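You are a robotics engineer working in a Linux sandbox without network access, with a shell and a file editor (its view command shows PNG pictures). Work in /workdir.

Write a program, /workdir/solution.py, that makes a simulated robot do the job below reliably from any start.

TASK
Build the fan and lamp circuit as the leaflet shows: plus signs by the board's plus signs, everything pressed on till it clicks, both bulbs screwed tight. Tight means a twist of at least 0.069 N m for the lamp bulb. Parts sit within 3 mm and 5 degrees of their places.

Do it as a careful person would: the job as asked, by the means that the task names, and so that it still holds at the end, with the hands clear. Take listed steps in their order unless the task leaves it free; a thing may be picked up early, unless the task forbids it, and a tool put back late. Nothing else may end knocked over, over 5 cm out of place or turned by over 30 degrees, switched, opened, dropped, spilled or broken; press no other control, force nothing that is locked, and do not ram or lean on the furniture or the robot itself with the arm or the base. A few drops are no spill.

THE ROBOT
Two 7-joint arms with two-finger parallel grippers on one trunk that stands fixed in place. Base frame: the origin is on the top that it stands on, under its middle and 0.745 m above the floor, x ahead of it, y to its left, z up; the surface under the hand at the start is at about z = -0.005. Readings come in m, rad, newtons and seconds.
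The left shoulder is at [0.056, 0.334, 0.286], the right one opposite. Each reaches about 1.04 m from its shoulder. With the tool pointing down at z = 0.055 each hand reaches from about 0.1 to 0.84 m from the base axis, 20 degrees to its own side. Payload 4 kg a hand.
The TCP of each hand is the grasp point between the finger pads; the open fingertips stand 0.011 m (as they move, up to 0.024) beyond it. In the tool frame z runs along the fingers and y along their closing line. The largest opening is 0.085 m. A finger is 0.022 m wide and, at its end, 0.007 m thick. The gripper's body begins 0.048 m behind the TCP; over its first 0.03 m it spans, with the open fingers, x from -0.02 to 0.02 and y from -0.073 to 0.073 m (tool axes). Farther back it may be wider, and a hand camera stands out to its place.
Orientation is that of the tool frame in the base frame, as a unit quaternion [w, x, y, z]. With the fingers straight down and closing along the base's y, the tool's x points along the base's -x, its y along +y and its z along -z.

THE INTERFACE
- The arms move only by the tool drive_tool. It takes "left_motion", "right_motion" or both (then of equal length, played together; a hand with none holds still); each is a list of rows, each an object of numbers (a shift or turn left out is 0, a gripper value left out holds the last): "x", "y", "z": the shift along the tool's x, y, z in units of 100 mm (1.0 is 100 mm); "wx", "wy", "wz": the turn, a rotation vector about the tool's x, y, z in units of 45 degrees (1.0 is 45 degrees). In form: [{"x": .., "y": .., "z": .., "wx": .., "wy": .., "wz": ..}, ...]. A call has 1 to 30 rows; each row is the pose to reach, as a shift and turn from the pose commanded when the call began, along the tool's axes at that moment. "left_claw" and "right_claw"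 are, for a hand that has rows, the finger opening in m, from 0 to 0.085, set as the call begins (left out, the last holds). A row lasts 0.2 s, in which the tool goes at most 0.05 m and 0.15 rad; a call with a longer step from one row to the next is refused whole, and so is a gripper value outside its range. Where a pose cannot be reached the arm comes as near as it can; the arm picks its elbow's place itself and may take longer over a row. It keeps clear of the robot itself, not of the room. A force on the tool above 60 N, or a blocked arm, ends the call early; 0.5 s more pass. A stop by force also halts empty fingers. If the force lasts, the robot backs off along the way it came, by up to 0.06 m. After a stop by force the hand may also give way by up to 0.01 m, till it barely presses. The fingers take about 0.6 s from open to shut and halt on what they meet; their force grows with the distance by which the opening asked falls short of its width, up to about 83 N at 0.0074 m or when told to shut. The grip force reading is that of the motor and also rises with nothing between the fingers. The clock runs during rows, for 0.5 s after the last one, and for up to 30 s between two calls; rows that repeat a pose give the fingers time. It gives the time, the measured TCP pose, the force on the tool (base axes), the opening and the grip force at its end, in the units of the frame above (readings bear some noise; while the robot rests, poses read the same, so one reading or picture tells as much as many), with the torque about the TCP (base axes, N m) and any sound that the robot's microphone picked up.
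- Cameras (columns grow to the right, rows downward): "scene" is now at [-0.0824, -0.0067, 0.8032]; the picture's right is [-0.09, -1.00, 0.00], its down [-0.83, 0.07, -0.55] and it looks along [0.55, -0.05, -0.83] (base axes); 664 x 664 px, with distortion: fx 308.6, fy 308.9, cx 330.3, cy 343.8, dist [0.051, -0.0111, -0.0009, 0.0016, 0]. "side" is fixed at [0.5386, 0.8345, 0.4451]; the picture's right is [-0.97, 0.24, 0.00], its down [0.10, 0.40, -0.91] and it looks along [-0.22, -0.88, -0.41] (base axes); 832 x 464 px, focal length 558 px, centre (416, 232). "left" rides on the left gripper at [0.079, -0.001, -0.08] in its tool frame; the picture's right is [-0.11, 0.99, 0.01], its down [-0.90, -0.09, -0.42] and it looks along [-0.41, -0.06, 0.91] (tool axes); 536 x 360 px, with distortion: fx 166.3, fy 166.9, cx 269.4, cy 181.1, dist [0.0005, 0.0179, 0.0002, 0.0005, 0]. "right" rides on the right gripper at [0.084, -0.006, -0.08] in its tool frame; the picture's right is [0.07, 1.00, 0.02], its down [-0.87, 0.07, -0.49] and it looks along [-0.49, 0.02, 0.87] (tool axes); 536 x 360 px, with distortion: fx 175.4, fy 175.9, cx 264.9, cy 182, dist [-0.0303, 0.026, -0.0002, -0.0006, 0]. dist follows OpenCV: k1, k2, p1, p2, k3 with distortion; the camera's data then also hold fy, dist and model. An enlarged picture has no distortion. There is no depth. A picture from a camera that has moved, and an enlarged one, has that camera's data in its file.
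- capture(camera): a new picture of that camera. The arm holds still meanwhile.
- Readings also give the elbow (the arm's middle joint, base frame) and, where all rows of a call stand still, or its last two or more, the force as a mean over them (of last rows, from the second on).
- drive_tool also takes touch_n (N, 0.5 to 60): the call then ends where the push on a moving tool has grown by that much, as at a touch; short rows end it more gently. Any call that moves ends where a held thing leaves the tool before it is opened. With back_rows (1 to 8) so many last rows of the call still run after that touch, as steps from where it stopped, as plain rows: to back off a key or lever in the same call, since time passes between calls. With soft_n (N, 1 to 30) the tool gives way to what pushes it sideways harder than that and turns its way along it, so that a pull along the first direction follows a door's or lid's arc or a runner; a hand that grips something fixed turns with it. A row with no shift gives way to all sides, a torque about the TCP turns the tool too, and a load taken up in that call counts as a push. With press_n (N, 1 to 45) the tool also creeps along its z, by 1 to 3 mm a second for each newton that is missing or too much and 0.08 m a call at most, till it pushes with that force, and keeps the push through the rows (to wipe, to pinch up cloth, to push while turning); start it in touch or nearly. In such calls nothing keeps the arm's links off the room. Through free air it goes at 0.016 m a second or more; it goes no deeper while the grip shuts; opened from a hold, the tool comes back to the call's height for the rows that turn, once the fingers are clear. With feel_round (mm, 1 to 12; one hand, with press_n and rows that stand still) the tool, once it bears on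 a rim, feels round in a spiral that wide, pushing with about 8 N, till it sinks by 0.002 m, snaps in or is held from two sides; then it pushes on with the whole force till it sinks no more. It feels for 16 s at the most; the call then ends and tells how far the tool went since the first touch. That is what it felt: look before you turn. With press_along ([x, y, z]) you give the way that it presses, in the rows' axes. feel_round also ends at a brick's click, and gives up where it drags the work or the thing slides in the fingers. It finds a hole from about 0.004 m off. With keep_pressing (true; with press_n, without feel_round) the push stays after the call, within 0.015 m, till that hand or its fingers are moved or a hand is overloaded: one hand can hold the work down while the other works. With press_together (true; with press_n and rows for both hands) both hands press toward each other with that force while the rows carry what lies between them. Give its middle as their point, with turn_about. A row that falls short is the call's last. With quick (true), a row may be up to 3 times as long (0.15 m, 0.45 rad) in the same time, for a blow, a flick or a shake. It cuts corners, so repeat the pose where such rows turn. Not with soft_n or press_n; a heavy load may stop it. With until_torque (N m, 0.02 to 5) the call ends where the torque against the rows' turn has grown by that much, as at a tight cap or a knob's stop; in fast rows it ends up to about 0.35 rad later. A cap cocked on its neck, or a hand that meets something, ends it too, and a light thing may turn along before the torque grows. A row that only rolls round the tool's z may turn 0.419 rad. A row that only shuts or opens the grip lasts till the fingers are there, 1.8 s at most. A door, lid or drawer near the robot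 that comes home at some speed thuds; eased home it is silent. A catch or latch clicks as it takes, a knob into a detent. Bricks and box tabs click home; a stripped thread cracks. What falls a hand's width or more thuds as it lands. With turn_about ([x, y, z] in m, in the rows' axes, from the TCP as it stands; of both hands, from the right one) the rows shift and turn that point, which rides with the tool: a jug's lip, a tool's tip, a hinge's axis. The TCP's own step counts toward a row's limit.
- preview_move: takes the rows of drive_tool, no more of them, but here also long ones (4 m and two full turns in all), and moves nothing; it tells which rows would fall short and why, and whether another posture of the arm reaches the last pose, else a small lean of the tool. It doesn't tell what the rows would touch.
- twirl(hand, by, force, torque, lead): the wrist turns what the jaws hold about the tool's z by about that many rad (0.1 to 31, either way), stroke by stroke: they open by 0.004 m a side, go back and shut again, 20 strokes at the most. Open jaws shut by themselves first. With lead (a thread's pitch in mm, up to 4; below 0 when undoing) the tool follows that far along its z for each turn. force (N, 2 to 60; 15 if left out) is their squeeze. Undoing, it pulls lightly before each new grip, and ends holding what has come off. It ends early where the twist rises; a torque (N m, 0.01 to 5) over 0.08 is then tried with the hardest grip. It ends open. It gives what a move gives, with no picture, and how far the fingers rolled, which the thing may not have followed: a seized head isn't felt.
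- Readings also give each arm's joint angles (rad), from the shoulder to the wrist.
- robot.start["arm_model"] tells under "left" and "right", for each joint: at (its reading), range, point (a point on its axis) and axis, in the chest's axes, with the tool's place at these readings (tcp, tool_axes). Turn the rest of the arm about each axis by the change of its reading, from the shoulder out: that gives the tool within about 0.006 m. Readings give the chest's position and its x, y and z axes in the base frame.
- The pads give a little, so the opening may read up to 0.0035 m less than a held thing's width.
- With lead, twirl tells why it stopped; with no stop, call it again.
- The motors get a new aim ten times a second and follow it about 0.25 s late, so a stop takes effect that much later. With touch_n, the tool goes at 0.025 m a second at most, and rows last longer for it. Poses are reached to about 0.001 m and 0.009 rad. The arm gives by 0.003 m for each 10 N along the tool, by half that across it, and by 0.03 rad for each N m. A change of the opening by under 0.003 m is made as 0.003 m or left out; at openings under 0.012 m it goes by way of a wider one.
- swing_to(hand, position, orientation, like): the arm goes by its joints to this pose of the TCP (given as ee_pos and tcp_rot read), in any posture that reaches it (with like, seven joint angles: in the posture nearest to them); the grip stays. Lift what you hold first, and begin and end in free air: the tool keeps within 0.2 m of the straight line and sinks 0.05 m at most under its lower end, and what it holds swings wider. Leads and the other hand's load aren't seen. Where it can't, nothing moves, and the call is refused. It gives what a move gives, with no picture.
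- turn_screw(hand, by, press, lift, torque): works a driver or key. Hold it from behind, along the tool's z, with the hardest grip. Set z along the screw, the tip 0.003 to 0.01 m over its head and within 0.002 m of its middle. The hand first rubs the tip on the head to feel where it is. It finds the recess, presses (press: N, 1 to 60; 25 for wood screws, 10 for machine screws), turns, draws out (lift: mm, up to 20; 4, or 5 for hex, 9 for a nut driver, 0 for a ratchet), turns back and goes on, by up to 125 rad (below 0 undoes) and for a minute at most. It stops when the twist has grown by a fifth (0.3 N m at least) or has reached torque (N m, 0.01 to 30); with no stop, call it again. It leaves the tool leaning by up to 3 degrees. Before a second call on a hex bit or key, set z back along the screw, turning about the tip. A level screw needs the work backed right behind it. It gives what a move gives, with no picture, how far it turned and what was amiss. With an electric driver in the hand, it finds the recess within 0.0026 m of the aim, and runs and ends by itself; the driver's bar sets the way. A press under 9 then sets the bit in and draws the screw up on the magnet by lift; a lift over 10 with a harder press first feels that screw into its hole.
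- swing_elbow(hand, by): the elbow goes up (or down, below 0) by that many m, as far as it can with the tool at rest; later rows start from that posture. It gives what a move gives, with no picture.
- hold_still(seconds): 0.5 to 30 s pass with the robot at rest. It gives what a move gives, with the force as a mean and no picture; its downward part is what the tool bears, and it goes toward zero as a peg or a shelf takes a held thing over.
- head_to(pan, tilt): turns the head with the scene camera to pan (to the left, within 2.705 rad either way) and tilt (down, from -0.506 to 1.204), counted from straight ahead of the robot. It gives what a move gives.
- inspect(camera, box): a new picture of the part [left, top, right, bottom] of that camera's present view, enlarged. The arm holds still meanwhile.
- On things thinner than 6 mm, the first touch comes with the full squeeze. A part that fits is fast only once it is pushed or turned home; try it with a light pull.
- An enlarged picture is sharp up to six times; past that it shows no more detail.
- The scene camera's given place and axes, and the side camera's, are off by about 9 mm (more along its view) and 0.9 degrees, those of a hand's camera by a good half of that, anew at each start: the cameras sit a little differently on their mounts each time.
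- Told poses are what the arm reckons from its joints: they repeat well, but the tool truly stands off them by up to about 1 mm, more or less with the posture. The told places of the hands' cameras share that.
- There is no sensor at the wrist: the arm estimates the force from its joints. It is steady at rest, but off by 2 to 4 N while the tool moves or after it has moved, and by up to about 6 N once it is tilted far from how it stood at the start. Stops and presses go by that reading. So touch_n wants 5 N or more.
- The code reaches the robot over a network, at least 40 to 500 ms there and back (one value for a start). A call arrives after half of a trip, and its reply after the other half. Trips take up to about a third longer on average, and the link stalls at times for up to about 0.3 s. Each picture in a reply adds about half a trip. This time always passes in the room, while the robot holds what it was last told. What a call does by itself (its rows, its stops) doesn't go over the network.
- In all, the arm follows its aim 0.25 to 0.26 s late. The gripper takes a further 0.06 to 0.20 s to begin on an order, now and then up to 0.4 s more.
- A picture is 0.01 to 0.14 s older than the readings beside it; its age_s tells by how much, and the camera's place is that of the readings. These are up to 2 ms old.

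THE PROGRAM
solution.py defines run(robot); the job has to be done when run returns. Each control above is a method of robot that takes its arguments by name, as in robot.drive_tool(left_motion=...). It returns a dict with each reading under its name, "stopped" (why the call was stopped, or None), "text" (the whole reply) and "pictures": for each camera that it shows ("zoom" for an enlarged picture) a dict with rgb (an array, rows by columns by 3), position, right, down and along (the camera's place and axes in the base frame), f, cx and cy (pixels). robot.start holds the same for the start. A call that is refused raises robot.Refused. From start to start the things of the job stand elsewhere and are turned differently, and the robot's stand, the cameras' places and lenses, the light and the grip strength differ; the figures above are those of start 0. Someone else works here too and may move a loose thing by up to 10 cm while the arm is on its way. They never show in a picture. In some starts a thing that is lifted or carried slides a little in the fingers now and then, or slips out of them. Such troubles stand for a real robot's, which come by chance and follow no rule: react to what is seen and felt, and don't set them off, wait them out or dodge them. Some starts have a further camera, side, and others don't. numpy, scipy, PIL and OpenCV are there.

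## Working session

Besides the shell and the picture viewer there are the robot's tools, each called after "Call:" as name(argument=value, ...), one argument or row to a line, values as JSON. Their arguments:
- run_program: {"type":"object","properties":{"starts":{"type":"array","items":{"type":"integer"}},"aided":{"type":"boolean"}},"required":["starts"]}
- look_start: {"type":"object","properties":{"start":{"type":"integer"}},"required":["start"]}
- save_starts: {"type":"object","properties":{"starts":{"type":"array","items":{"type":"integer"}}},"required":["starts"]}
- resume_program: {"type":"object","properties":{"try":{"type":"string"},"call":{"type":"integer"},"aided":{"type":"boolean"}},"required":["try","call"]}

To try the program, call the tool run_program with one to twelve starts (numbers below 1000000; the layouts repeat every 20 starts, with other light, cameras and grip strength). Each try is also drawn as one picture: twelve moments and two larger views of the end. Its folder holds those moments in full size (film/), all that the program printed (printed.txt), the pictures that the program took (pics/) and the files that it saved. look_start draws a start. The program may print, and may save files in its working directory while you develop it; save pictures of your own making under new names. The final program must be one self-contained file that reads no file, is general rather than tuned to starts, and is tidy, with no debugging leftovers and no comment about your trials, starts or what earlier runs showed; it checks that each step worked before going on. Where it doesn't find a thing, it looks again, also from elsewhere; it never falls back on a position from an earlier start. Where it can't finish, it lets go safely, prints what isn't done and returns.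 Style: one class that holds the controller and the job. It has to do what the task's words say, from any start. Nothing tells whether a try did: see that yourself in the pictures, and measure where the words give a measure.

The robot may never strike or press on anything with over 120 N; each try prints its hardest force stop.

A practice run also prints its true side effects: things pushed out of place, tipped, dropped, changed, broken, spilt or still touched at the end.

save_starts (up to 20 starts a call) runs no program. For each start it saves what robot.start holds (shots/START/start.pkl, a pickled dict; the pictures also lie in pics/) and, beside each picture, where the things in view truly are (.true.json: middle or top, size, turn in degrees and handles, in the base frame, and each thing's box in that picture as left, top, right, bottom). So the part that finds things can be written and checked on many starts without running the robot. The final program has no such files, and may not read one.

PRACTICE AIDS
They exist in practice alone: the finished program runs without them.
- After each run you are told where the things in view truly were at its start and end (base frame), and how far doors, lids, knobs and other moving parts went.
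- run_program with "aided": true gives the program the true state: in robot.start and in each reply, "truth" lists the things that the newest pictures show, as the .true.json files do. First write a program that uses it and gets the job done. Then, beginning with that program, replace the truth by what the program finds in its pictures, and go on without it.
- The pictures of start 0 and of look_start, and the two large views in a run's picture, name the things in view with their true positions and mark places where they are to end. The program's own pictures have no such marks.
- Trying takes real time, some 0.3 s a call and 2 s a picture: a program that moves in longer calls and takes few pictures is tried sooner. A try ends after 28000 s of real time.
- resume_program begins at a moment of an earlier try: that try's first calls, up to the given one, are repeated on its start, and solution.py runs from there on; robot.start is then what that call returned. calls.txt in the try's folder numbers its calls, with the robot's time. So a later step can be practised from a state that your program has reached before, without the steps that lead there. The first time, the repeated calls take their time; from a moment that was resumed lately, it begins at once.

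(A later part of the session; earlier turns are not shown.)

View /workdir/tmp/a.png

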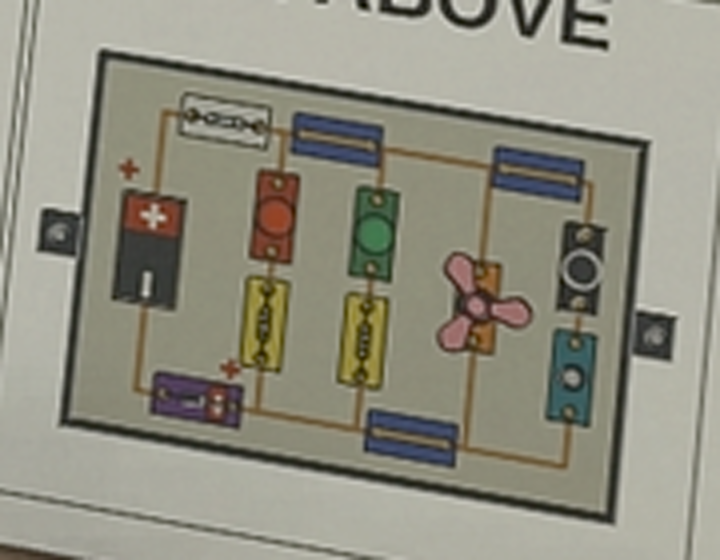

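```bash
cd /workdir && wc -l src/*.py && cat src/o_plan.py
```

```text
   281 src/a_geometry.py
   260 src/b_board.py
   120 src/c_room.py
   183 src/d_parts.py
   229 src/e_match.py
    76 src/f_grasp.py
   308 src/m_control.py
   183 src/n_survey.py
   147 src/o_plan.py
   210 src/p_job.py
   135 src/z_dev.py
  2132 total

    # ------------------------------------------------------------ choosing grasps
    # A hold is a hand round a part in some pose; a move is two holds with the same hand and grasp.

    def things_gap(self, points, skipped=None):
        """Distance from the board and its studs, the base plates and all parts but one."""
        low, high = points.reshape(-1, 3).min(0) - 0.1, points.reshape(-1, 3).max(0) + 0.1
        near = [part for part in self.parts if part is not skipped and (low < middle_of(part)).all()
                and (middle_of(part) < high).all()]
        gaps = [box_gap(points, *box) for box in self.room.boxes] + [part_gap(part, points) for part in near]
        return np.min([ball_gap(points, self.room.studs), *gaps], 0)

    def finger_room(self, hand, part, tools, opening):
        """How much more clearance than it needs a hand has at tool poses, and on its way down to them."""
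        balls = self.hand_balls(hand, opening)
        points = carried(tools, balls)
        needed = balls[:, 3] + np.where(balls[:, 3] < 8 * MM, 1.2 * MM, 5 * MM)
        heights = points[..., 2] - needed - self.room.table
        low = heights.min(0) < 0.1
        gaps = [(self.things_gap(points[:, low], part) - needed[low]).min(1), np.where(heights.min(1) > 0, 1, -1)]
        gaps += [self.hand_gap(hand, shift(rise * Z) @ tools, opening) - 5 * MM for rise in (0, HOVER / 2, HOVER)]
        return np.min(gaps, 0)

    def holds(self, hand, part, poses, grasps, pressing=False):
        """The clear holds of a part in some poses, the best first. Pressing wants a firm and upright hold."""
        steepest, easy, weight = (STEEPEST, EASY_LEAN, 1)
        if pressing:
            steepest, easy, weight = STEEPEST_PRESS * ("bulb" not in part.shape.kind), EASY_PRESS, 10
        holds, grasps = [], {id(grasp): grasp for grasp in grasps}.values()
        for width in {grasp.width for grasp in grasps}:
            pairs = [(pose, grasp) for pose in poses for grasp in grasps if grasp.width == width]
            tools = np.array([pose @ grasp.pose for pose, grasp in pairs])
            usable = (lean_of(tools) < steepest + DEG) & (np.abs(tools[:, 2, 1]) < 0.48)
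            usable &= in_reach(self.arms[hand], tools) & in_reach(self.arms[hand], shift(HOVER * Z) @ tools)
            if not usable.any():
                continue
            gaps = np.array([self.finger_room(hand, part, tools[usable], width + play) for play in FINGER_PLAYS])
            costs = np.where(gaps > 0, 3 * shortfall(gaps, 6 * MM), np.inf)
            costs += 6 * shortfall(FINGER_PLAYS, FINGER_PLAYS[0])[:, None]
            for index, cost, play in zip(np.flatnonzero(usable), costs.min(0), FINGER_PLAYS[costs.argmin(0)]):
                if np.isfinite(cost):
                    pose, grasp = pairs[index]
                    cost += 2 * sum(other.hand == hand and norm((other.tool - tools[index]) * [1, 1, 1, 15]) < 0.4
                                    for other in self.mishaps)
                    holds.append(Record(hand=hand, pose=pose, grasp=grasp, tool=tools[index], opening=width + play,
                                        cost=cost + weight * grasp.cost + (lean_of(tools[index]) / easy) ** 1.5))
        return sorted(holds, key=cost_of)

    def sequence_cost(self, holds):
        """What it costs one arm to go through some holds; infinite if it can't."""
        costs, angles = np.zeros(1), self.angles(holds[0].hand)[None]
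        for hold in holds:
            key = hold.hand, tuple(np.round(hold.tool, 4).flat)
            if key not in self.known_ways:
                self.known_ways[key] = self.ways_through(hold.hand, [shift(HOVER * Z) @ hold.tool, hold.tool])
            own, chains = self.known_ways[key]
            if not len(own):
                return np.inf
            costs = (costs[:, None] + swing_cost(angles[:, None], chains[:, 0])).min(0) + own + hold.cost
            angles = chains[:, 0]
        return costs.min()

    def best_move(self, starts, ends):
        """The cheapest move from one of some holds to one of others, as its cost and the two holds."""
        pairs = [(start, end) for start, end in product(starts, ends)
                 if start.hand == end.hand and start.grasp is end.grasp]
        best = NO_MOVE
        for start, end in sorted(pairs, key=lambda pair: sum(map(cost_of, pair))):
            if start.cost + end.cost + 1 < best[0]:
                best = min(best, (self.sequence_cost([start, end]), start, end), key=first)
        return best

    def best_holds(self, holds, count):
        """For each hand, the best few of some holds that its arm can take."""
        chosen = []
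        for hand in HANDS:
            rated = []
            for hold in holds:
                if hold.hand == hand and (len(rated) < count or hold.cost + 0.5 < rated[count - 1][0]):
                    rated = sorted([*rated, (self.sequence_cost([hold]), hold)], key=first)
            chosen += [hold for cost, hold in rated[:count] if np.isfinite(cost)]
        return chosen

    def free_spots(self, part, goal):
        """Bare places on the table, well apart, with the roomy ones on the part's way first."""
        bare = ndimage.binary_erosion(self.room.bare, iterations=8)[::4, ::4]
        spots = level_grid(MAP_LOW, MAP_HIGH, self.room.table, MAP_CELL)[::4, ::4][bare]
        gaps = np.min([self.things_gap(spots, part), room_gap(self.room, spots) - 0.02,
                       ball_gap(spots, self.trunk_balls()) - 0.04], 0)
        reach = np.min([np.abs(norm((spots - arm.shoulder)[:, :2], axis=1) - 0.45) for arm in self.arms.values()], 0)
        costs = 3 * norm(spots - middle_of(part), axis=1) + norm(spots - goal, axis=1) + 20 * reach**2
        costs += np.where(gaps > part.shape.radius + 0.02, 4 * shortfall(gaps, 0.11), np.inf)
        while np.isfinite(costs).any():
            spot = spots[costs.argmin()]
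            yield spot
            costs[norm(spots - spot, axis=1) < 0.055] = np.inf

    def best_stopover(self, part, starts, tilts, onward, goal):
        """The cheapest move to a free spot where a part rests with some tilt and one of some holds can take it on."""
        starts = self.best_holds([hold for hold in starts
                                  if lean_of(np.array(tilts) @ hold.grasp.pose).min() < STEEPEST + DEG], 4)
        options = []
        for spot in islice(self.free_spots(part, goal), 40 * bool(starts)):
            poses = [shift(spot) @ turn(yaw * DEG * Z) @ resting(part.shape, tilt)
                     for tilt in tilts for yaw in range(0, 360, 30)]
            downs, ups = ([hold for hand in HANDS for hold in self.holds(
                hand, part, poses, [hold.grasp for hold in holds if hold.hand == hand])] for holds in (starts, onward))
            for up in ups:
                up.cost += min(hold.cost for hold in onward if hold.hand == up.hand and hold.grasp is up.grasp)
            best = NO_MOVE
            for pose in poses:
                any_way = not part.shape.symmetry and pose[2, 2] > 0.99
                later = sorted((up for up in ups if up.pose is pose or any_way), key=cost_of)[:4]
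                cost, start, down = self.best_move(starts, [hold for hold in downs if hold.pose is pose and later])
                if start and cost + later[0].cost < best[0]:
                    best = min(best, (cost + min(self.sequence_cost([up]) for up in later), start, down), key=first)
            options += [best] * bool(best[1])
            if len(options) == 4:
                break
        return min(options, key=first, default=NO_MOVE)

    def holds_now(self, part):
        grasps = grasps_of(part.shape.kind, part.shape.scale)
        return [hold for hand in HANDS for hold in self.holds(hand, part, [part.pose], grasps)]

    def plan(self, part, goal):
        """The next move that brings a part toward its place, as two holds, and whether it ends there."""
        shape, self.known_ways = part.shape, {}
        grasps, starts = grasps_of(shape.kind, shape.scale), self.holds_now(part)
        goals = [goal @ turn(yaw * DEG * Z) for yaw in range(0, 360, shape.symmetry or 30)]
        ends = [hold for hand in HANDS for hold in self.holds(hand, part, goals, grasps, pressing=True)]
        direct = self.best_move(starts, ends)
        if direct[0] < 2 * STOPOVER_COST:
            return *direct[1:], True
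        ends = self.best_holds(ends, 2)
        if not ends:
            raise RuntimeError("its place is out of reach")
        move = self.best_stopover(part, starts, [np.eye(4)], ends, goal[:3, 3])
        if direct[0] < move[0] + STOPOVER_COST:
            return *direct[1:], True
        least, most = (0, 85) if shape.kind == "fan" else (52, 62)
        righting = [Record(hand=hand, grasp=grasp, cost=0) for hand in HANDS for grasp in grasps
                    if least <= abs(grasp.lean) / DEG <= most]
        for tilts in halfway_tilts(shape.kind):
            if move[1] is None:
                move = self.best_stopover(part, starts, tilts, righting, goal[:3, 3])
        return *move[1:], False
```

```bash
cd /workdir && cat src/p_job.py
```

```text
    # ------------------------------------------------------------ handling parts

    def go_above(self, hold):
        found = self.best_posture(hold.hand, [shift(HOVER * Z) @ hold.tool, hold.tool], self.angles(hold.hand))
        if found is None:
            raise RuntimeError("no posture reaches there")
        self.travel(hold.hand, found[1][0], found[1][1:])

    def measure(self, studied, part):
        """Refines a loose part's pose, unless it is hidden or seen too flatly; tells how far it seemed off."""
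        eye = studied.view.pose[:3, 3]
        match = sharpen([studied], part.shape, part.pose, (2, 1.2, 0.6, 0.2))
        if match.shown < 0.5 and match.shown * match.colour > -0.2:
            return 0
        steep = unit(eye - middle_of(part))[2] > 0.65
        others = identify(studied, [part.shape], middle_of(part), self.room.table, True)
        others = [other for other in others if other.quality > match.quality + 0.05]
        match = max([match] + [other for other in others if other.outline > match.outline - 0.05], key=quality_of)
        if match.outline < 0.22:
            self.forget([part])
            raise RuntimeError("it no longer lies as it did")
        off = mismatch(eye, part.shape, part.pose, match.pose)
        if steep or off > 3 * MM:
            part.pose = match.pose
        return off

    def pick_up(self, part, hold):
        """Takes a part up; tells whether it still lay as planned."""
        hand, grasp = hold.hand, hold.grasp
        self.go_above(hold)
        if self.review([self.close_up(hand, middle_of(part), 0.12)]):
            return False
        if self.measure(self.close_up(hand, middle_of(part)), part) > 4 * MM:
            return False
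        tips = apply(hold.tool, fingertip(hold.opening) * Z)[2] - PAD_HALF * np.sin(lean_of(hold.tool))
        self.reach(hand, shift((top_of(part) + 0.01 - tips) * Z) @ part.pose @ grasp.pose, opening=hold.opening)
        if self.measure(self.close_up(hand, middle_of(part)), part) > 3 * MM:
            return False
        self.reach(hand, part.pose @ grasp.pose, touch_n=GUARD)
        self.set_fingers(hand, 0)
        if abs(self.opening(hand) - grasp.width) > 3 * MM:
            self.set_fingers(hand, hold.opening)
            self.forget([part])
            raise RuntimeError("the fingers missed it")
        landed = apply(inv(self.tool(hand)), middle_of(part)) - apply(inv(grasp.pose), part.shape.middle)
        self.held[hand] = Record(part=part, hold=hold, pose=shift(landed * [1, 0, 1]) @ inv(grasp.pose))
        self.rise(hand)
        return True

    def rise(self, hand):
        """Lifts a hand straight up, clear of the things on the table."""
        way = self.room.table + 0.03 + HOVER - self.tool(hand)[2, 3]
        if way > 0.01:
            reply = self.slide(hand, way * Z, stride=0.02)
            if reply["stopped"]:
                raise RuntimeError(reply["stopped"])

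    def still_holds(self, hand):
        return abs(self.opening(hand) - self.held[hand].hold.grasp.width) < 5 * MM

    def carry(self, hold):
        """Carries the held part over a hold's place; gives the tool pose that puts it there."""
        self.go_above(hold)
        if not self.still_holds(hold.hand):
            raise RuntimeError("it slipped out of the fingers")
        return hold.pose @ inv(self.held[hold.hand].pose)

    def let_go(self, hold):
        self.held[hold.hand].part.pose, self.held[hold.hand] = hold.pose, None
        self.set_fingers(hold.hand, hold.opening)
        self.rise(hold.hand)

    def set_down(self, hold):
        """Lowers the held part till it touches the table, and lets go."""
        tool = self.carry(hold)
        self.reach(hold.hand, shift(0.015 * Z) @ tool)
        self.drive(hold.hand, inv(self.aims[hold.hand]) @ shift(-MM * Z) @ tool, 3 * MM, touch_n=7)
        self.let_go(hold)

    def feel_home(self, hand, tool, clear, force, radius):
        """Comes down from a height over a tool pose, and feels round if the part bears early; gives the height left."""
        self.reach(hand, shift((clear + 0.02) * Z) @ tool)
        self.reach(hand, shift((clear + 3 * MM) * Z) @ tool, stride=0.01)
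        self.slide(hand, -(clear + 0.012) * Z, stride=2 * MM, touch_n=6)
        if (self.tool(hand) - tool)[2, 3] > clear / 3:
            self.press_down(hand, force, feel_round=radius)
        return (self.tool(hand) - tool)[2, 3]

    def press_on(self, hold, clear):
        """Presses the held part on till it clicks."""
        for radius in (4, 6):
            tool = self.carry(hold)
            self.sounds.clear()
            self.feel_home(hold.hand, tool, clear, 38, radius)
            for yielding in ({"soft_n": 4}, {}):
                if not self.sounds & CLICKS:
                    self.press_down(hold.hand, 45, **yielding)
            if self.sounds & CLICKS:
                self.let_go(hold)
                return
            self.rise(hold.hand)
        raise RuntimeError("it doesn't click")

    def screw_on(self, hold, clear):
        """Sets the held bulb on its post and turns it till it is tight."""
        hand = hold.hand
        self.sounds.clear()
        for radius in (3, 6):
            if self.feel_home(hand, self.carry(hold), clear, 8, radius) < clear - 1.8 * MM:
                break
            self.rise(hand)
        else:
            raise RuntimeError("it doesn't go over its post")
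        self.held[hand].part.pose, self.held[hand] = hold.pose, None
        turned, tight = 0.0, 0
        while tight < 2 and turned < 30:
            reply = self.call("twirl", hand=hand, by=6 if turned else 18, lead=0.7 if turned else 1.5, torque=TIGHT)
            turned += max(reply["fingers rolled"], 1)
            held_fast = "torque asked" in (reply["stopped"] or "")
            tight = held_fast * (1 + tight * (reply["fingers rolled"] < 0.3))
        self.aims[hand] = self.tool(hand)
        self.rise(hand)
        if tight < 2:
            raise RuntimeError("it doesn't get tight")

    def sits_right(self, hand, part):
        """Whether a look from above shows a part in its place on the board."""
        view = self.look(hand, middle_of(part) + 0.045 * COMPASS)
        match = sharpen([study(view, view.palette.face)], part.shape, part.pose, (1.2, 0.6, 0.2))
        return match.outline > 0.2 or match.shown < 0.5

    # ------------------------------------------------------------ the job

    def advance(self, kind, slot):
        """Makes the next move for a step of the leaflet; tells whether the step is done."""
        touch, home = np.multiply(HEIGHTS.get(kind, BLOCK_HEIGHTS), self.board.scale)
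        goal = self.board.pose @ slot_frame(slot, self.board.scale) @ shift(home * Z)
        part = min(self.find_spare(kind), key=lambda part: norm(middle_of(part) - goal[:3, 3]))
        start, end, final = self.plan(part, goal)
        if start is None:
            self.forget([part])
            raise RuntimeError("there is no way to grip it")
        self.tried = [start]
        if not self.pick_up(part, start):
            return False
        self.tried = [end]
        if not final:
            self.set_down(end)
            self.tried = []
            return False
        (self.screw_on if "bulb" in kind else self.press_on)(end, touch - home)
        if not self.sits_right(end.hand, part):
            self.forget([part])
            raise RuntimeError("it isn't in its place")
        if "pop" in self.sounds:
            raise RuntimeError("it has come loose again")
        part.slot, self.tried = slot, []
        return True

    def recover(self):
        """Leaves both hands empty and raised. A part still held goes back; one that fell is looked for."""
        tried, self.tried = self.tried, []
        for hand in HANDS:
            held = self.held[hand]
            if held and not self.still_holds(hand):
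                held.part.pose, self.held[hand], tried = self.tool(hand) @ held.pose, None, []
                self.forget([held.part])
                self.rise(hand)
                self.search_near(middle_of(held.part), held.part.shape.kind)
        self.mishaps += tried
        for hand in HANDS:
            self.rise(hand)
            if self.held[hand]:
                self.set_down(self.held[hand].hold)

    def fit(self, kind, slot):
        reason = "it can't be found and gripped"
        for _ in range(ATTEMPTS):
            try:
                self.recover()
                if self.advance(kind, slot):
                    return
            except RuntimeError as trouble:
                reason = trouble
                print(f"{kind}: {trouble}; trying again")
        raise RuntimeError(f"{kind}: {reason}")

    def withdraw(self):
        """Lets go of whatever is held and takes both hands away from the work."""
        for step in (self.recover, *(partial(self.go_home, hand) for hand in HANDS)):
            try:
                step()
            except RuntimeError as trouble:
                print(f"While clearing the hands: {trouble}")

    def build(self):
        try:
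            self.get_ready()
            while self.to_do:
                self.fit(*self.to_do[0])
                self.to_do.pop(0)
            print("The circuit is built.")
        except (RuntimeError, LookupError) as trouble:
            print(f"Stopped, {trouble}. Not fitted: {', '.join(kind for kind, _ in self.to_do)}.")
        self.withdraw()


def run(robot):
    CircuitBuilder(robot).build()
```

```bash
cd /workdir && cat src/m_control.py src/n_survey.py
```

```text
# ---------------------------------------------------------------- the controller and the job


class CircuitBuilder:
    """Moves the arms, looks, and builds the circuit. A step that fails raises RuntimeError."""

    def __init__(self, robot):
        self.robot, self.state = robot, robot.start
        self.arms = {hand: make_arm(robot.start["arm_model"][hand], robot.start["chest position"])
                     for hand in HANDS}
        self.lenses = {hand: robot.capture(camera=hand)["pictures"][hand] for hand in HANDS}
        self.told_mounts = {hand: inv(self.tool(hand)) @ camera_pose(self.lenses[hand]) for hand in HANDS}
        self.mounts = dict(self.told_mounts)
        self.room = Record(table=0.0, walls=[], leaflet=None, boxes=[], studs=None, bare=None, clutter=None)
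        self.board = None
        self.palettes = {hand: None for hand in HANDS}
        self.overviews, self.sights = [], []
        self.parts, self.to_do = [], list(STEPS)
        self.last_seen, self.known_ways = {}, {}
        self.sounds, self.tried, self.mishaps = set(), [], []
        self.held = {hand: None for hand in HANDS}
        self.aims = {hand: self.tool(hand) for hand in HANDS}
        self.random = np.random.default_rng(0)

    # ------------------------------------------------------------ readings

    def call(self, control, **arguments):
        """Runs a control that moves the robot, and keeps its readings."""
        try:
            self.state = getattr(self.robot, control)(**arguments)
        except self.robot.Refused as refusal:
            raise RuntimeError(f"{control} was refused: {refusal}") from None
        for line in self.state["text"].splitlines():
            if line.startswith("heard:"):
                self.sounds.update(re.findall("[a-z]+", line))
        return self.state

    def tool(self, hand):
        rotation = Rotation.from_quat(np.roll(self.state[f"{hand}_tcp_rot"], -1))
        return pose_of(rotation.as_matrix(), self.state[f"{hand}_ee_pos"])

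    def angles(self, hand):
        return np.array(self.state[f"{hand}_joint angles"])

    def opening(self, hand):
        return self.state[f"{hand}_grip_width"]

    # ------------------------------------------------------------ clearances

    def hand_balls(self, hand, opening=None):
        """The gripper in its tool frame; as it is now, with its load, unless an opening is given."""
        balls = gripper_balls(self.opening(hand) if opening is None else opening, self.mounts[hand][:3, 3])
        held = self.held[hand]
        if opening is None and held:
            shape = held.part.shape
            balls = np.vstack([balls, np.c_[apply(held.pose, shape.middles), norm(shape.halves, axis=1)]])
        return balls

    def arm_balls(self, hand, angles, opening=None):
        """Arm and gripper in the base frame, for one or several postures."""
        places, _, tools = forward(self.arms[hand], angles)
        balls = self.hand_balls(hand, opening)
        points = np.concatenate([arm_points(places, tools), carried(tools, balls)], 1)
        return np.c_[points.reshape(-1, 3), np.tile(np.r_[ARM_RADII, balls[:, 3]], len(tools))]

    def trunk_balls(self):
        return np.vstack([MAST] + [arm.column for arm in self.arms.values()])

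    def hand_gap(self, hand, tools, opening=None):
        """The gripper's clearance from the room and the trunk at tool poses."""
        balls = self.hand_balls(hand, opening)
        points = carried(tools, balls)
        return (np.minimum(room_gap(self.room, points), ball_gap(points, self.trunk_balls())) - balls[:, 3]).min(1)

    def arm_gap(self, hand, angles):
        """The arm's clearance from the room, the trunk and its own hand in postures."""
        places, _, tools = forward(self.arms[hand], angles)
        points = arm_points(places, tools)
        gaps = np.minimum(room_gap(self.room, points), points[..., 2] - self.room.table - 0.03)
        gaps = np.minimum(gaps, ball_gap(points, np.vstack([MAST, self.arms[OTHER[hand]].column])))
        gaps[:, -4:] = np.minimum(gaps[:, -4:], ball_gap(points[:, -4:], self.arms[hand].column))
        return (gaps - ARM_RADII).min(1)

    def travel_gap(self, hand, angles, other=None):
        """Clearance of arm and hand from everything, the things on the table and other balls too."""
        balls = self.hand_balls(hand)
        tools = forward(self.arms[hand], angles)[2]
        height = (carried(tools, balls)[..., 2] - balls[:, 3]).min(1) - self.room.table - LOW_THINGS
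        gaps = np.min([self.arm_gap(hand, angles), self.hand_gap(hand, tools) - 0.015, height], 0)
        if other is not None:
            own = self.arm_balls(hand, angles)
            gaps = np.minimum(gaps, (ball_gap(own[:, :3], other) - own[:, 3]).reshape(len(tools), -1).min(1) - 0.015)
        return gaps

    def ways_through(self, hand, tools):
        """The costs and the joint angles of all clear ways to pass through tool poses."""
        arm = self.arms[hand]
        chain = [postures(arm, tools[0])]
        if not len(chain[0]) or not in_reach(arm, np.array(tools)).all():
            return np.zeros(0), np.zeros((0, len(tools), 7))
        costs = np.zeros(len(chain[0]))
        for tool in tools[1:]:
            angles, missed = converge(arm, chain[-1], tool, 4)
            costs += np.where(missed < MM, np.abs(angles - chain[-1]).max(1) ** 2, np.inf)
            chain.append(angles)
        for angles in chain:
            gap, play = self.arm_gap(hand, angles), limit_room(arm, angles).min(1)
            costs += np.where((gap > 0.015) & (play > 0.03), 0, np.inf)
            costs += 4 * shortfall(gap, 0.08) + 2 * shortfall(play, 0.3) + shortfall(np.abs(angles[:, 5]), 0.25)
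        return costs[np.isfinite(costs)], np.stack(chain, 1)[np.isfinite(costs)]

    def best_posture(self, hand, tools, near):
        """The cost and the joint angles of the best way to pass through tool poses; else None."""
        costs, chains = self.ways_through(hand, tools)
        costs = costs + swing_cost(chains[:, 0], near)
        return (costs.min(), chains[costs.argmin()]) if len(costs) else None

    # ------------------------------------------------------------ moving

    def find_path(self, hand, goal, other):
        """Postures that lead to a goal on clear, straight lines in joint space; else None."""
        arm, start = self.arms[hand], self.angles(hand)
        end_gaps = self.travel_gap(hand, [start, goal], other)

        def clear(angles):
            margin = np.min([gap - 3 * MM + 0.03 * np.abs(angles - end).max(1)
                             for gap, end in zip(end_gaps, (start, goal))], 0)
            return self.travel_gap(hand, angles, other) >= np.minimum(margin, min(0.025, end_gaps.max() - 3 * MM))

        def joins(here, there):
            return limit_room(arm, there).min() > 0.02 and clear(joint_line(here, there)).all()

        if joins(start, goal):
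            return [start, goal]
        ends, nodes = forward(arm, [start, goal])[2][:, :3, 3], [start, goal]
        for share, rise in product(np.linspace(0, 1, 5), (0.05, 0.15)):
            angles = start + share * (goal - start)
            tool = pose_of(forward(arm, angles)[2][0, :3, :3], [1 - share, share] @ ends + rise * Z)
            nodes.append(converge(arm, angles, tool, 4)[0][0])
        for spread in (0.6, 0.9, 1.2, 1.2, 1.2):
            scatter = np.linspace(0.1, spread, 150)[:, None] * self.random.normal(size=(150, 7))
            extra = start + np.clip(self.random.uniform(-0.2, 1.2, (150, 1)), 0, 1) * (goal - start) + scatter
            extra = np.clip(extra, arm.limits[:, 0] + 0.1, arm.limits[:, 1] - 0.1)
            tools = forward(arm, extra)[2]
            nodes += list(extra[clear(extra) & in_reach(arm, tools) & (tools[:, 2, 2] < 0)][:45])
            path = shortest_path(np.array(nodes), joins)
            if path:
                return path
        return None

    def swing_tool(self, hand, tool, like):
        """One swing to a tool pose; tells whether the robot took it."""
        quaternion = np.roll(Rotation.from_matrix(tool[:3, :3]).as_quat(), 1)
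        try:
            reply = self.call("swing_to", hand=hand, position=tool[:3, 3].tolist(), orientation=quaternion.tolist(),
                              like=like.tolist())
        except RuntimeError:
            return False
        self.aims[hand] = self.tool(hand) if reply["stopped"] else tool
        if reply["stopped"]:
            raise RuntimeError(reply["stopped"])
        return True

    def swing(self, hand, goal):
        """Follows a straight line in joint space, in pieces that the arm takes without a detour."""
        line = joint_line(self.angles(hand), goal)
        tools = forward(self.arms[hand], line)[2]
        done = 0
        while done < len(line) - 1:
            end = max(end for end in range(done + 1, len(line)) if one_swing(line[done:end + 1], tools[done:end + 1]))
            while not self.swing_tool(hand, tools[end], line[end]):
                if end == done + 1:
                    raise RuntimeError("the arm can't swing that way")
                end = (done + end + 1) // 2
            done = end

    def travel(self, hand, goal, later=()):
        """Takes an arm to a posture; the other arm first makes way for this and for later postures."""
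        idle = OTHER[hand]
        path = self.find_path(hand, goal, None)
        if path is None:
            raise RuntimeError("there is no clear path")
        swept = self.arm_balls(hand, np.vstack([joint_line(*ends, 0.25) for ends in zip(path, path[1:])] + [*later]))
        if balls_apart(self.arm_balls(idle, self.angles(idle)), swept) < 0.07:
            self.make_way(idle, swept)
            other = self.arm_balls(idle, self.angles(idle))
            path = self.find_path(hand, goal, other)
            if path is None or balls_apart(self.arm_balls(hand, [goal, *later]), other) < 0.015:
                raise RuntimeError("the other arm is in the way")
        for angles in path[1:]:
            self.swing(hand, angles)

    def make_way(self, hand, swept):
        """Parks an arm well away from some balls."""
        arm, options = self.arms[hand], []
        outward, other = np.sign(arm.shoulder[1]), self.arm_balls(OTHER[hand], self.angles(OTHER[hand]))
        for bearing, (distance, height) in product(np.arange(-45, 91, 15) * DEG * outward, PARKING):
            tool = shift(arm.shoulder * [1, 1, 0]) @ turn(bearing * Z) @ shift([distance, 0, height]) @ DOWN
            for roll in (0, -outward * np.pi / 2):
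                rolled = turn_about(tool, roll * Z)
                found = self.best_posture(hand, [rolled], self.angles(hand))
                if found and self.travel_gap(hand, found[1], other)[0] > 0.015:
                    apart = balls_apart(self.arm_balls(hand, found[1]), swept)
                    options.append((found[0] + 2 * height + 20 * shortfall(apart, 0.2), found[1][0]))
        for _, goal in sorted(options, key=first)[:5]:
            path = self.find_path(hand, goal, other)
            if path:
                for angles in path[1:]:
                    self.swing(hand, angles)
                return

    def drive(self, hand, step, stride=0.03, rest=0, opening=None, **options):
        """Moves the tool straight by a pose given in its own frame, then rests for some rows."""
        way, twist = step[:3, 3], rotation_vector(step)
        count = int(np.clip(np.ceil(max(norm(way) / stride, norm(twist) / 0.12)), 1, 30 - rest))
        shares = np.minimum(np.arange(1, count + rest + 1) / count, 1)
        rows = shares[:, None] * np.r_[way / 0.1, twist / (45 * DEG)]
        options[f"{hand}_motion"] = [dict(zip(("x", "y", "z", "wx", "wy", "wz"), row)) for row in rows.tolist()]
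        if opening is not None:
            options[f"{hand}_claw"] = float(np.clip(opening, 0, WIDEST))
        reply = self.call("drive_tool", **options)
        self.aims[hand] = self.tool(hand) if reply["stopped"] else self.aims[hand] @ step
        return reply

    def reach(self, hand, target, **options):
        """Moves the tool straight to a pose through free air."""
        reply = self.drive(hand, inv(self.aims[hand]) @ target, **options)
        if reply["stopped"]:
            raise RuntimeError(reply["stopped"])
        if norm((self.tool(hand) - target)[:3, 3]) > 4 * MM:
            raise RuntimeError("the arm falls short")

    def slide(self, hand, way, **options):
        """Shifts the tool along base axes."""
        return self.drive(hand, shift(way @ self.tool(hand)[:3, :3]), **options)

    def press_down(self, hand, force, **options):
        """Pushes straight down with a force. Afterwards the arm aims at where it stands, so that no strain is left."""
        along = (-self.tool(hand)[2, :3]).tolist()
        reply = self.drive(hand, np.eye(4), rest=10, press_n=force, press_along=along, **options)
        if not (reply["stopped"] or self.swing_tool(hand, self.tool(hand), self.angles(hand))):
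            self.drive(hand, np.eye(4), rest=10, press_n=2, press_along=along)
        self.aims[hand] = self.tool(hand)

    def set_fingers(self, hand, opening):
        return self.drive(hand, np.eye(4), opening=opening)

    # ------------------------------------------------------------ looking

    def picture(self, hand, box):
        """An undistorted picture of part of a hand camera's view, with the robot masked out."""
        shot = self.robot.inspect(camera=hand, box=[int(round(edge)) for edge in box])["pictures"]["zoom"]
        tool = camera_pose(shot) @ inv(self.told_mounts[hand])
        view = Record(hand=hand, tool=tool, pose=tool @ self.mounts[hand], rgb=np.asarray(shot["rgb"]), f=shot["f"],
                      centre=np.array([shot["cx"], shot["cy"]]), hidden=np.zeros(shot["rgb"].shape[:2], np.uint8),
                      palette=self.palettes[hand])
        arms = [self.arm_balls(side, self.angles(side), self.opening(side)) for side in HANDS]
        balls = np.vstack([self.trunk_balls(), *arms])
        paint_balls(view.hidden, view, balls[norm(balls[:, :3] - view.pose[:3, 3], axis=1) > 1.3 * balls[:, 3]])
        return view

    def look(self, hand, points):
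        """The closest picture that shows some base-frame points."""
        lens = self.lenses[hand]
        size = np.array(lens["rgb"].shape[1::-1])
        local = apply(inv(self.tool(hand) @ self.mounts[hand]), points)
        flat = np.clip(local[:, :2] / np.maximum(local[:, 2:], MM), -2, 2)
        square = (flat**2).sum(1, keepdims=True)
        near, far = lens.get("dist", (0, 0))[:2]
        pixels = flat * (1 + near * square + far * square**2) * lens["f"] + [lens["cx"], lens["cy"]]
        pixels = np.clip(pixels, 0, size)
        half = size / 2 * np.clip((np.ptp(pixels, axis=0) / size).max(), 1 / 6, 1)
        middle = np.clip((pixels.min(0) + pixels.max(0)) / 2, half, size - half)
        return self.picture(hand, [*(middle - half), *(middle + half)])

    def look_wide(self, hand):
        return self.picture(hand, [0, 0, *self.lenses[hand]["rgb"].shape[1::-1]])

    def aim(self, hands, eyes, target, side=(0, 0, 0)):
        """Points a camera at a target from one of some places, earlier ones first; gives its hand.

        The camera is to stand out from the gripper toward the given side, if that can be done.
        """
        options = []
        for hand, (rank, eye) in product(hands, enumerate(eyes)):
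            way = unit(target - eye)
            facing = shift(eye) @ turn(unit(np.cross(way, Z)) * np.arccos(-way[2])) @ DOWN
            tools = np.array([facing @ turn(roll * Z) @ turn(-ABOVE_FINGERS * X) @ inv(self.mounts[hand])
                              for roll in np.arange(0, 360, 30) * DEG])
            for tool in tools[self.hand_gap(hand, tools) > 0.03]:
                found = self.best_posture(hand, [tool], self.angles(hand))
                if found and self.travel_gap(hand, found[1])[0] > 0.015:
                    options.append((found[0] + 0.3 * rank + 2 * tool[2, 2] - 3 * tool[:3, 0] @ side, hand, found[1][0]))
        for _, hand, angles in sorted(options, key=first)[:3]:
            if self.find_path(hand, angles, None):
                self.travel(hand, angles)
                return hand
        return None

    def go_home(self, hand, roll=0.0):
        """Raises a hand over its side of the table, with the elbow above the shoulder."""
        arm = self.arms[hand]
        tool = shift([0.31, 0.6 * arm.shoulder[1], 0.37]) @ turn(-np.sign(arm.shoulder[1]) * roll * Z) @ DOWN
        angles = postures(arm, tool)
        off = norm((forward(arm, angles)[0][:, 3] - arm.shoulder)[:, :2], axis=1)
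        self.travel(hand, angles[(30 * off + (np.abs(angles - self.angles(hand)) * JOINT_WEIGHTS).sum(1)).argmin()])

    # ------------------------------------------------------------ getting to know the room

    def map_room(self, views):
        """Reads the colours, the table's height, the walls and the leaflet from some pictures."""
        for hand in HANDS:
            self.palettes[hand] = read_palette([view for view in views if view.hand == hand], self.board)
        for view in views:
            view.pose, view.palette = view.tool @ self.mounts[view.hand], self.palettes[view.hand]
        self.room.table = self.board.pose[2, 3] - BOARD_THICKNESS * self.board.scale
        self.room.walls = find_walls(views, self.board, self.room.table)
        self.room.leaflet = find_leaflet(views, self.board, self.room.table)
        foot = self.board.pose @ shift(-BOARD_THICKNESS * self.board.scale * Z)
        halves = np.array([np.r_[BOARD_HALF, BOARD_THICKNESS / 2], BOARD_LUGS]) * self.board.scale
        self.room.boxes = [(foot @ shift(half[2] * Z), half) for half in halves]
        self.room.boxes += [(shift(arm.shoulder * [1, 1, 0]), BASE_PLATE) for arm in self.arms.values()]
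        studs = np.array([[side * STUD_SPACING / 2, 0, STUD_HEIGHT / 2] for side in (-1, 1)]) * self.board.scale
        studs = np.vstack([apply(self.board.pose @ slot_frame(slot, self.board.scale), studs) for slot in SLOTS])
        self.room.studs = np.c_[studs, np.full(len(studs), STUD_HEIGHT / 2 * self.board.scale)]

    def find_board(self):
        """Looks round from above for the board; gives the pictures."""
        views, best = [self.look_wide(hand) for hand in HANDS], 0.5
        for roll, hand in product((0, 90 * DEG, 180 * DEG), HANDS):
            self.go_home(hand, roll)
            views.append(self.look_wide(hand))
            quality, board = spot_board(views[-1]) if best < 0.9 else (0, None)
            if quality > 0.3:
                close = self.look(hand, board_corners(board, 0.02))
                fit = fit_board(close, board, (15, 9, 5, 3), level=True)
                if fit.share > best:
                    best, self.board = fit.share, level_board(close, Record(pose=fit.pose, scale=board.scale))
        if self.board is None:
            raise RuntimeError("the board is nowhere to be seen")
        return views

    def calibrate_cameras(self):
        """Views the board from several sides with each camera, to find it and the cameras' true mounts."""
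        sightings, views = [], []
        for hand, (offset, ahead, side) in product(HANDS, CALIBRATION_VIEWS):
            mirror = [np.sign(self.arms[hand].shoulder[1]), 1, 1]
            eye, target = apply(self.board.pose, np.multiply([offset, ahead * X], mirror))
            home = np.r_[0.35, self.arms[hand].shoulder[1] / 2, eye[2] + 0.05]
            if self.aim([hand], np.linspace(eye, home, 6), target, self.board.pose[:3, :3] @ (side * mirror)):
                sightings.append(sight_board(self.look(hand, board_corners(self.board, -0.01)), self.board))
                views.append(self.look_wide(hand))
        sightings = [seen for seen in sightings if seen]
        if any(sum(seen.hand == hand for seen in sightings) < 2 for hand in HANDS):
            raise RuntimeError("the board can't be seen well enough")
        self.board, self.mounts = calibrate(sightings, self.board, self.told_mounts)
        return views

    # ------------------------------------------------------------ keeping track of the parts

    def loose_parts(self):
        return [part for part in self.parts if part.slot is None]

    def lacking(self, kind):
        """How many parts of a kind have yet to be found."""
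        return sum(step[0] == kind for step in STEPS) - sum(part.shape.kind == kind for part in self.parts)

    def forget(self, parts):
        self.last_seen.update({part.shape.kind: middle_of(part) for part in parts})
        self.parts = [part for part in self.parts if not any(part is other for other in parts)]

    def study_table(self, view):
        mask_room(view, self.room)
        view.hidden = covered(view, [part for part in self.parts if part.slot], 2 * MM)
        return study(view, view.palette.wood)

    def close_up(self, hand, spot, radius=0.055):
        return self.study_table(self.look(hand, spot + radius * COMPASS))

    def spot_parts(self, studied, matches, unusual):
        """Takes a close look at each thing in a picture that may be an unknown part; adds to the matches."""
        shapes = [shape_of(kind, self.board.scale) for kind in sorted({kind for kind, _ in self.to_do})]
        skipped, tried = covered(studied.view, self.parts, 3 * MM), []
        colours = {colour for shape in shapes for colour, _ in shape.hallmarks[:1 + unusual]}
        for colour in sorted(colours, key=lambda name: (name in GREYS, name)):
            for spot in colour_spots(studied, colour, skipped, self.room.table):
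                settled = any(match.quality > 0.58 and part_gap(match, spot) < 0.012 for match in matches)
                clutter = unusual and room_gap(self.room, spot) < 0
                if not (settled or clutter or any(norm(spot - other) < 0.02 for other in tried)):
                    tried.append(spot)
                    matches += identify(self.close_up(studied.view.hand, spot), shapes, spot, self.room.table, unusual)

    def adopt(self, matches, least, surplus=0):
        """Takes the best matches for parts, as far as such parts are lacking; tells whether there were any."""
        count = len(self.parts)
        for match in sorted(matches, key=quality_of, reverse=True):
            apart = all(part_gap(part, middle_of(match)) > 5 * MM and part_gap(match, middle_of(part)) > 5 * MM
                        for part in self.parts)
            likely = match.quality > least and match.outline > 0.3 and match.shown > 0.6
            if likely and apart and self.lacking(match.shape.kind) + surplus * (match.quality > 0.55) > 0:
                self.parts.append(Record(shape=match.shape, pose=match.pose, slot=None, quality=match.quality))
        return len(self.parts) > count

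    def aim_over(self, target, offset):
        """Points a camera at a target from about a given offset; gives its hand, or None."""
        return self.aim(HANDS, np.linspace(target + offset, [0.33, 0.7 * target[1], 0.42], 5), target)

    def look_over(self, target, offset):
        """Pictures of the table round a target: a whole one and its quarters."""
        hand = self.aim_over(target, offset)
        if hand is None:
            return []
        size = np.array(self.lenses[hand]["rgb"].shape[1::-1])
        corners = np.array(list(product((0, 0.46), (0, 0.36)))) * size
        return [self.look_wide(hand)] + [self.picture(hand, [*corner, *(corner + 0.54 * size)]) for corner in corners]

    def survey(self, offset):
        """Looks over the table all round the board for the parts, and maps the other things."""
        matches = []
        for station in STATIONS:
            views = self.look_over(apply(self.board.pose, station), offset)
            self.overviews += [Record(**{**vars(view), "hidden": view.hidden.copy()}) for view in views[:1]]
            self.room.walls = find_walls(self.overviews, self.board, self.room.table)
            for view in views:
                studied = self.study_table(view)
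                self.sights.append(Record(view=view, strange=studied.strange))
                if view is not views[0]:
                    self.spot_parts(studied, matches, False)
        self.adopt(matches, 0.46)
        for sight in self.sights:
            sight.view.hidden = covered(mask_room(sight.view, self.room), self.parts, 4 * MM)
        self.room.bare, self.room.clutter = map_clutter(self.sights, self.room.table)

    def review(self, views):
        """Brings the loose parts up to date with some studied pictures; tells whether anything had changed."""
        matches, count = [], len(self.parts)
        for studied in views:
            self.forget([part for part in self.loose_parts() if is_gone(studied, part)])
        gone = len(self.parts) < count
        for studied in views:
            self.spot_parts(studied, matches, True)
        return self.adopt(matches, 0.42, 1) or gone

    def search_near(self, spot, kind):
        """Looks for a lost part from several sides of a spot; it may lie anyhow, also on other things."""
        shape, spot = shape_of(kind, self.board.scale), np.r_[spot[:2], self.room.table]
        matches, studies = [], []
        for offset in SEARCH_OFFSETS:
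            hand = self.aim_over(spot, 0.85 * offset)
            if hand:
                view = self.look(hand, spot + 0.13 * COMPASS)
                studies.append(study(view, view.palette.wood))
                self.spot_parts(self.close_up(hand, spot, 0.18), matches, True)
        places = spot + np.mgrid[-0.12:0.12:0.005, -0.12:0.12:0.005, 0.01:0.06:0.005].reshape(3, -1).T
        places = places[(self.things_gap(places) > 4 * MM) & (room_gap(self.room, places) > 4 * MM)
                        & (places[:, 0] > MAP_LOW[0])]
        if len(studies) > 1 and len(places):
            votes = np.mean([colour_votes(studied, shape.colours[0], places, self.parts) for studied in studies], 0)
            matches.append(find_adrift(studies, shape, shift(places[votes.argmax()]) @ tumbled_poses(shape), FLOATING))
            if shape.colours[0] in GREYS and box_gap(spot, *self.room.boxes[0]) < 0.05:
                on_board = shift(np.r_[spot[:2], self.board.pose[2, 3] + 3 * MM]) @ rest_poses(shape, True)
                matches.append(find_adrift(studies, shape, on_board, SWEEPING))
        self.adopt(matches, 0.36)

    def spare_parts(self, kind):
        return [part for part in self.loose_parts() if part.shape.kind == kind]

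    def find_spare(self, kind):
        """The loose parts of a kind. If none is known, looks where one was last seen, on the board and round it."""
        if kind in self.last_seen:
            for spot in (self.last_seen[kind], *apply(self.board.pose, [-0.08 * X, 0.08 * X])):
                if not self.spare_parts(kind):
                    self.search_near(spot, kind)
        for offset, spot in product(SEARCH_OFFSETS, apply(self.board.pose, STATIONS)):
            if not self.spare_parts(kind):
                self.review([self.study_table(view) for view in self.look_over(spot, offset)[1:]])
        if not self.spare_parts(kind):
            raise LookupError(f"the {kind} can't be found")
        return self.spare_parts(kind)

    def get_ready(self):
        """Finds the board, calibrates the cameras, maps the room and finds the parts."""
        self.overviews = self.find_board()
        self.map_room(self.overviews)
        self.overviews += self.calibrate_cameras()
        self.map_room(self.overviews)
        for offset in SEARCH_OFFSETS:
            if any(self.lacking(kind) > 0 for kind in PIECES):
                self.survey(offset)
```

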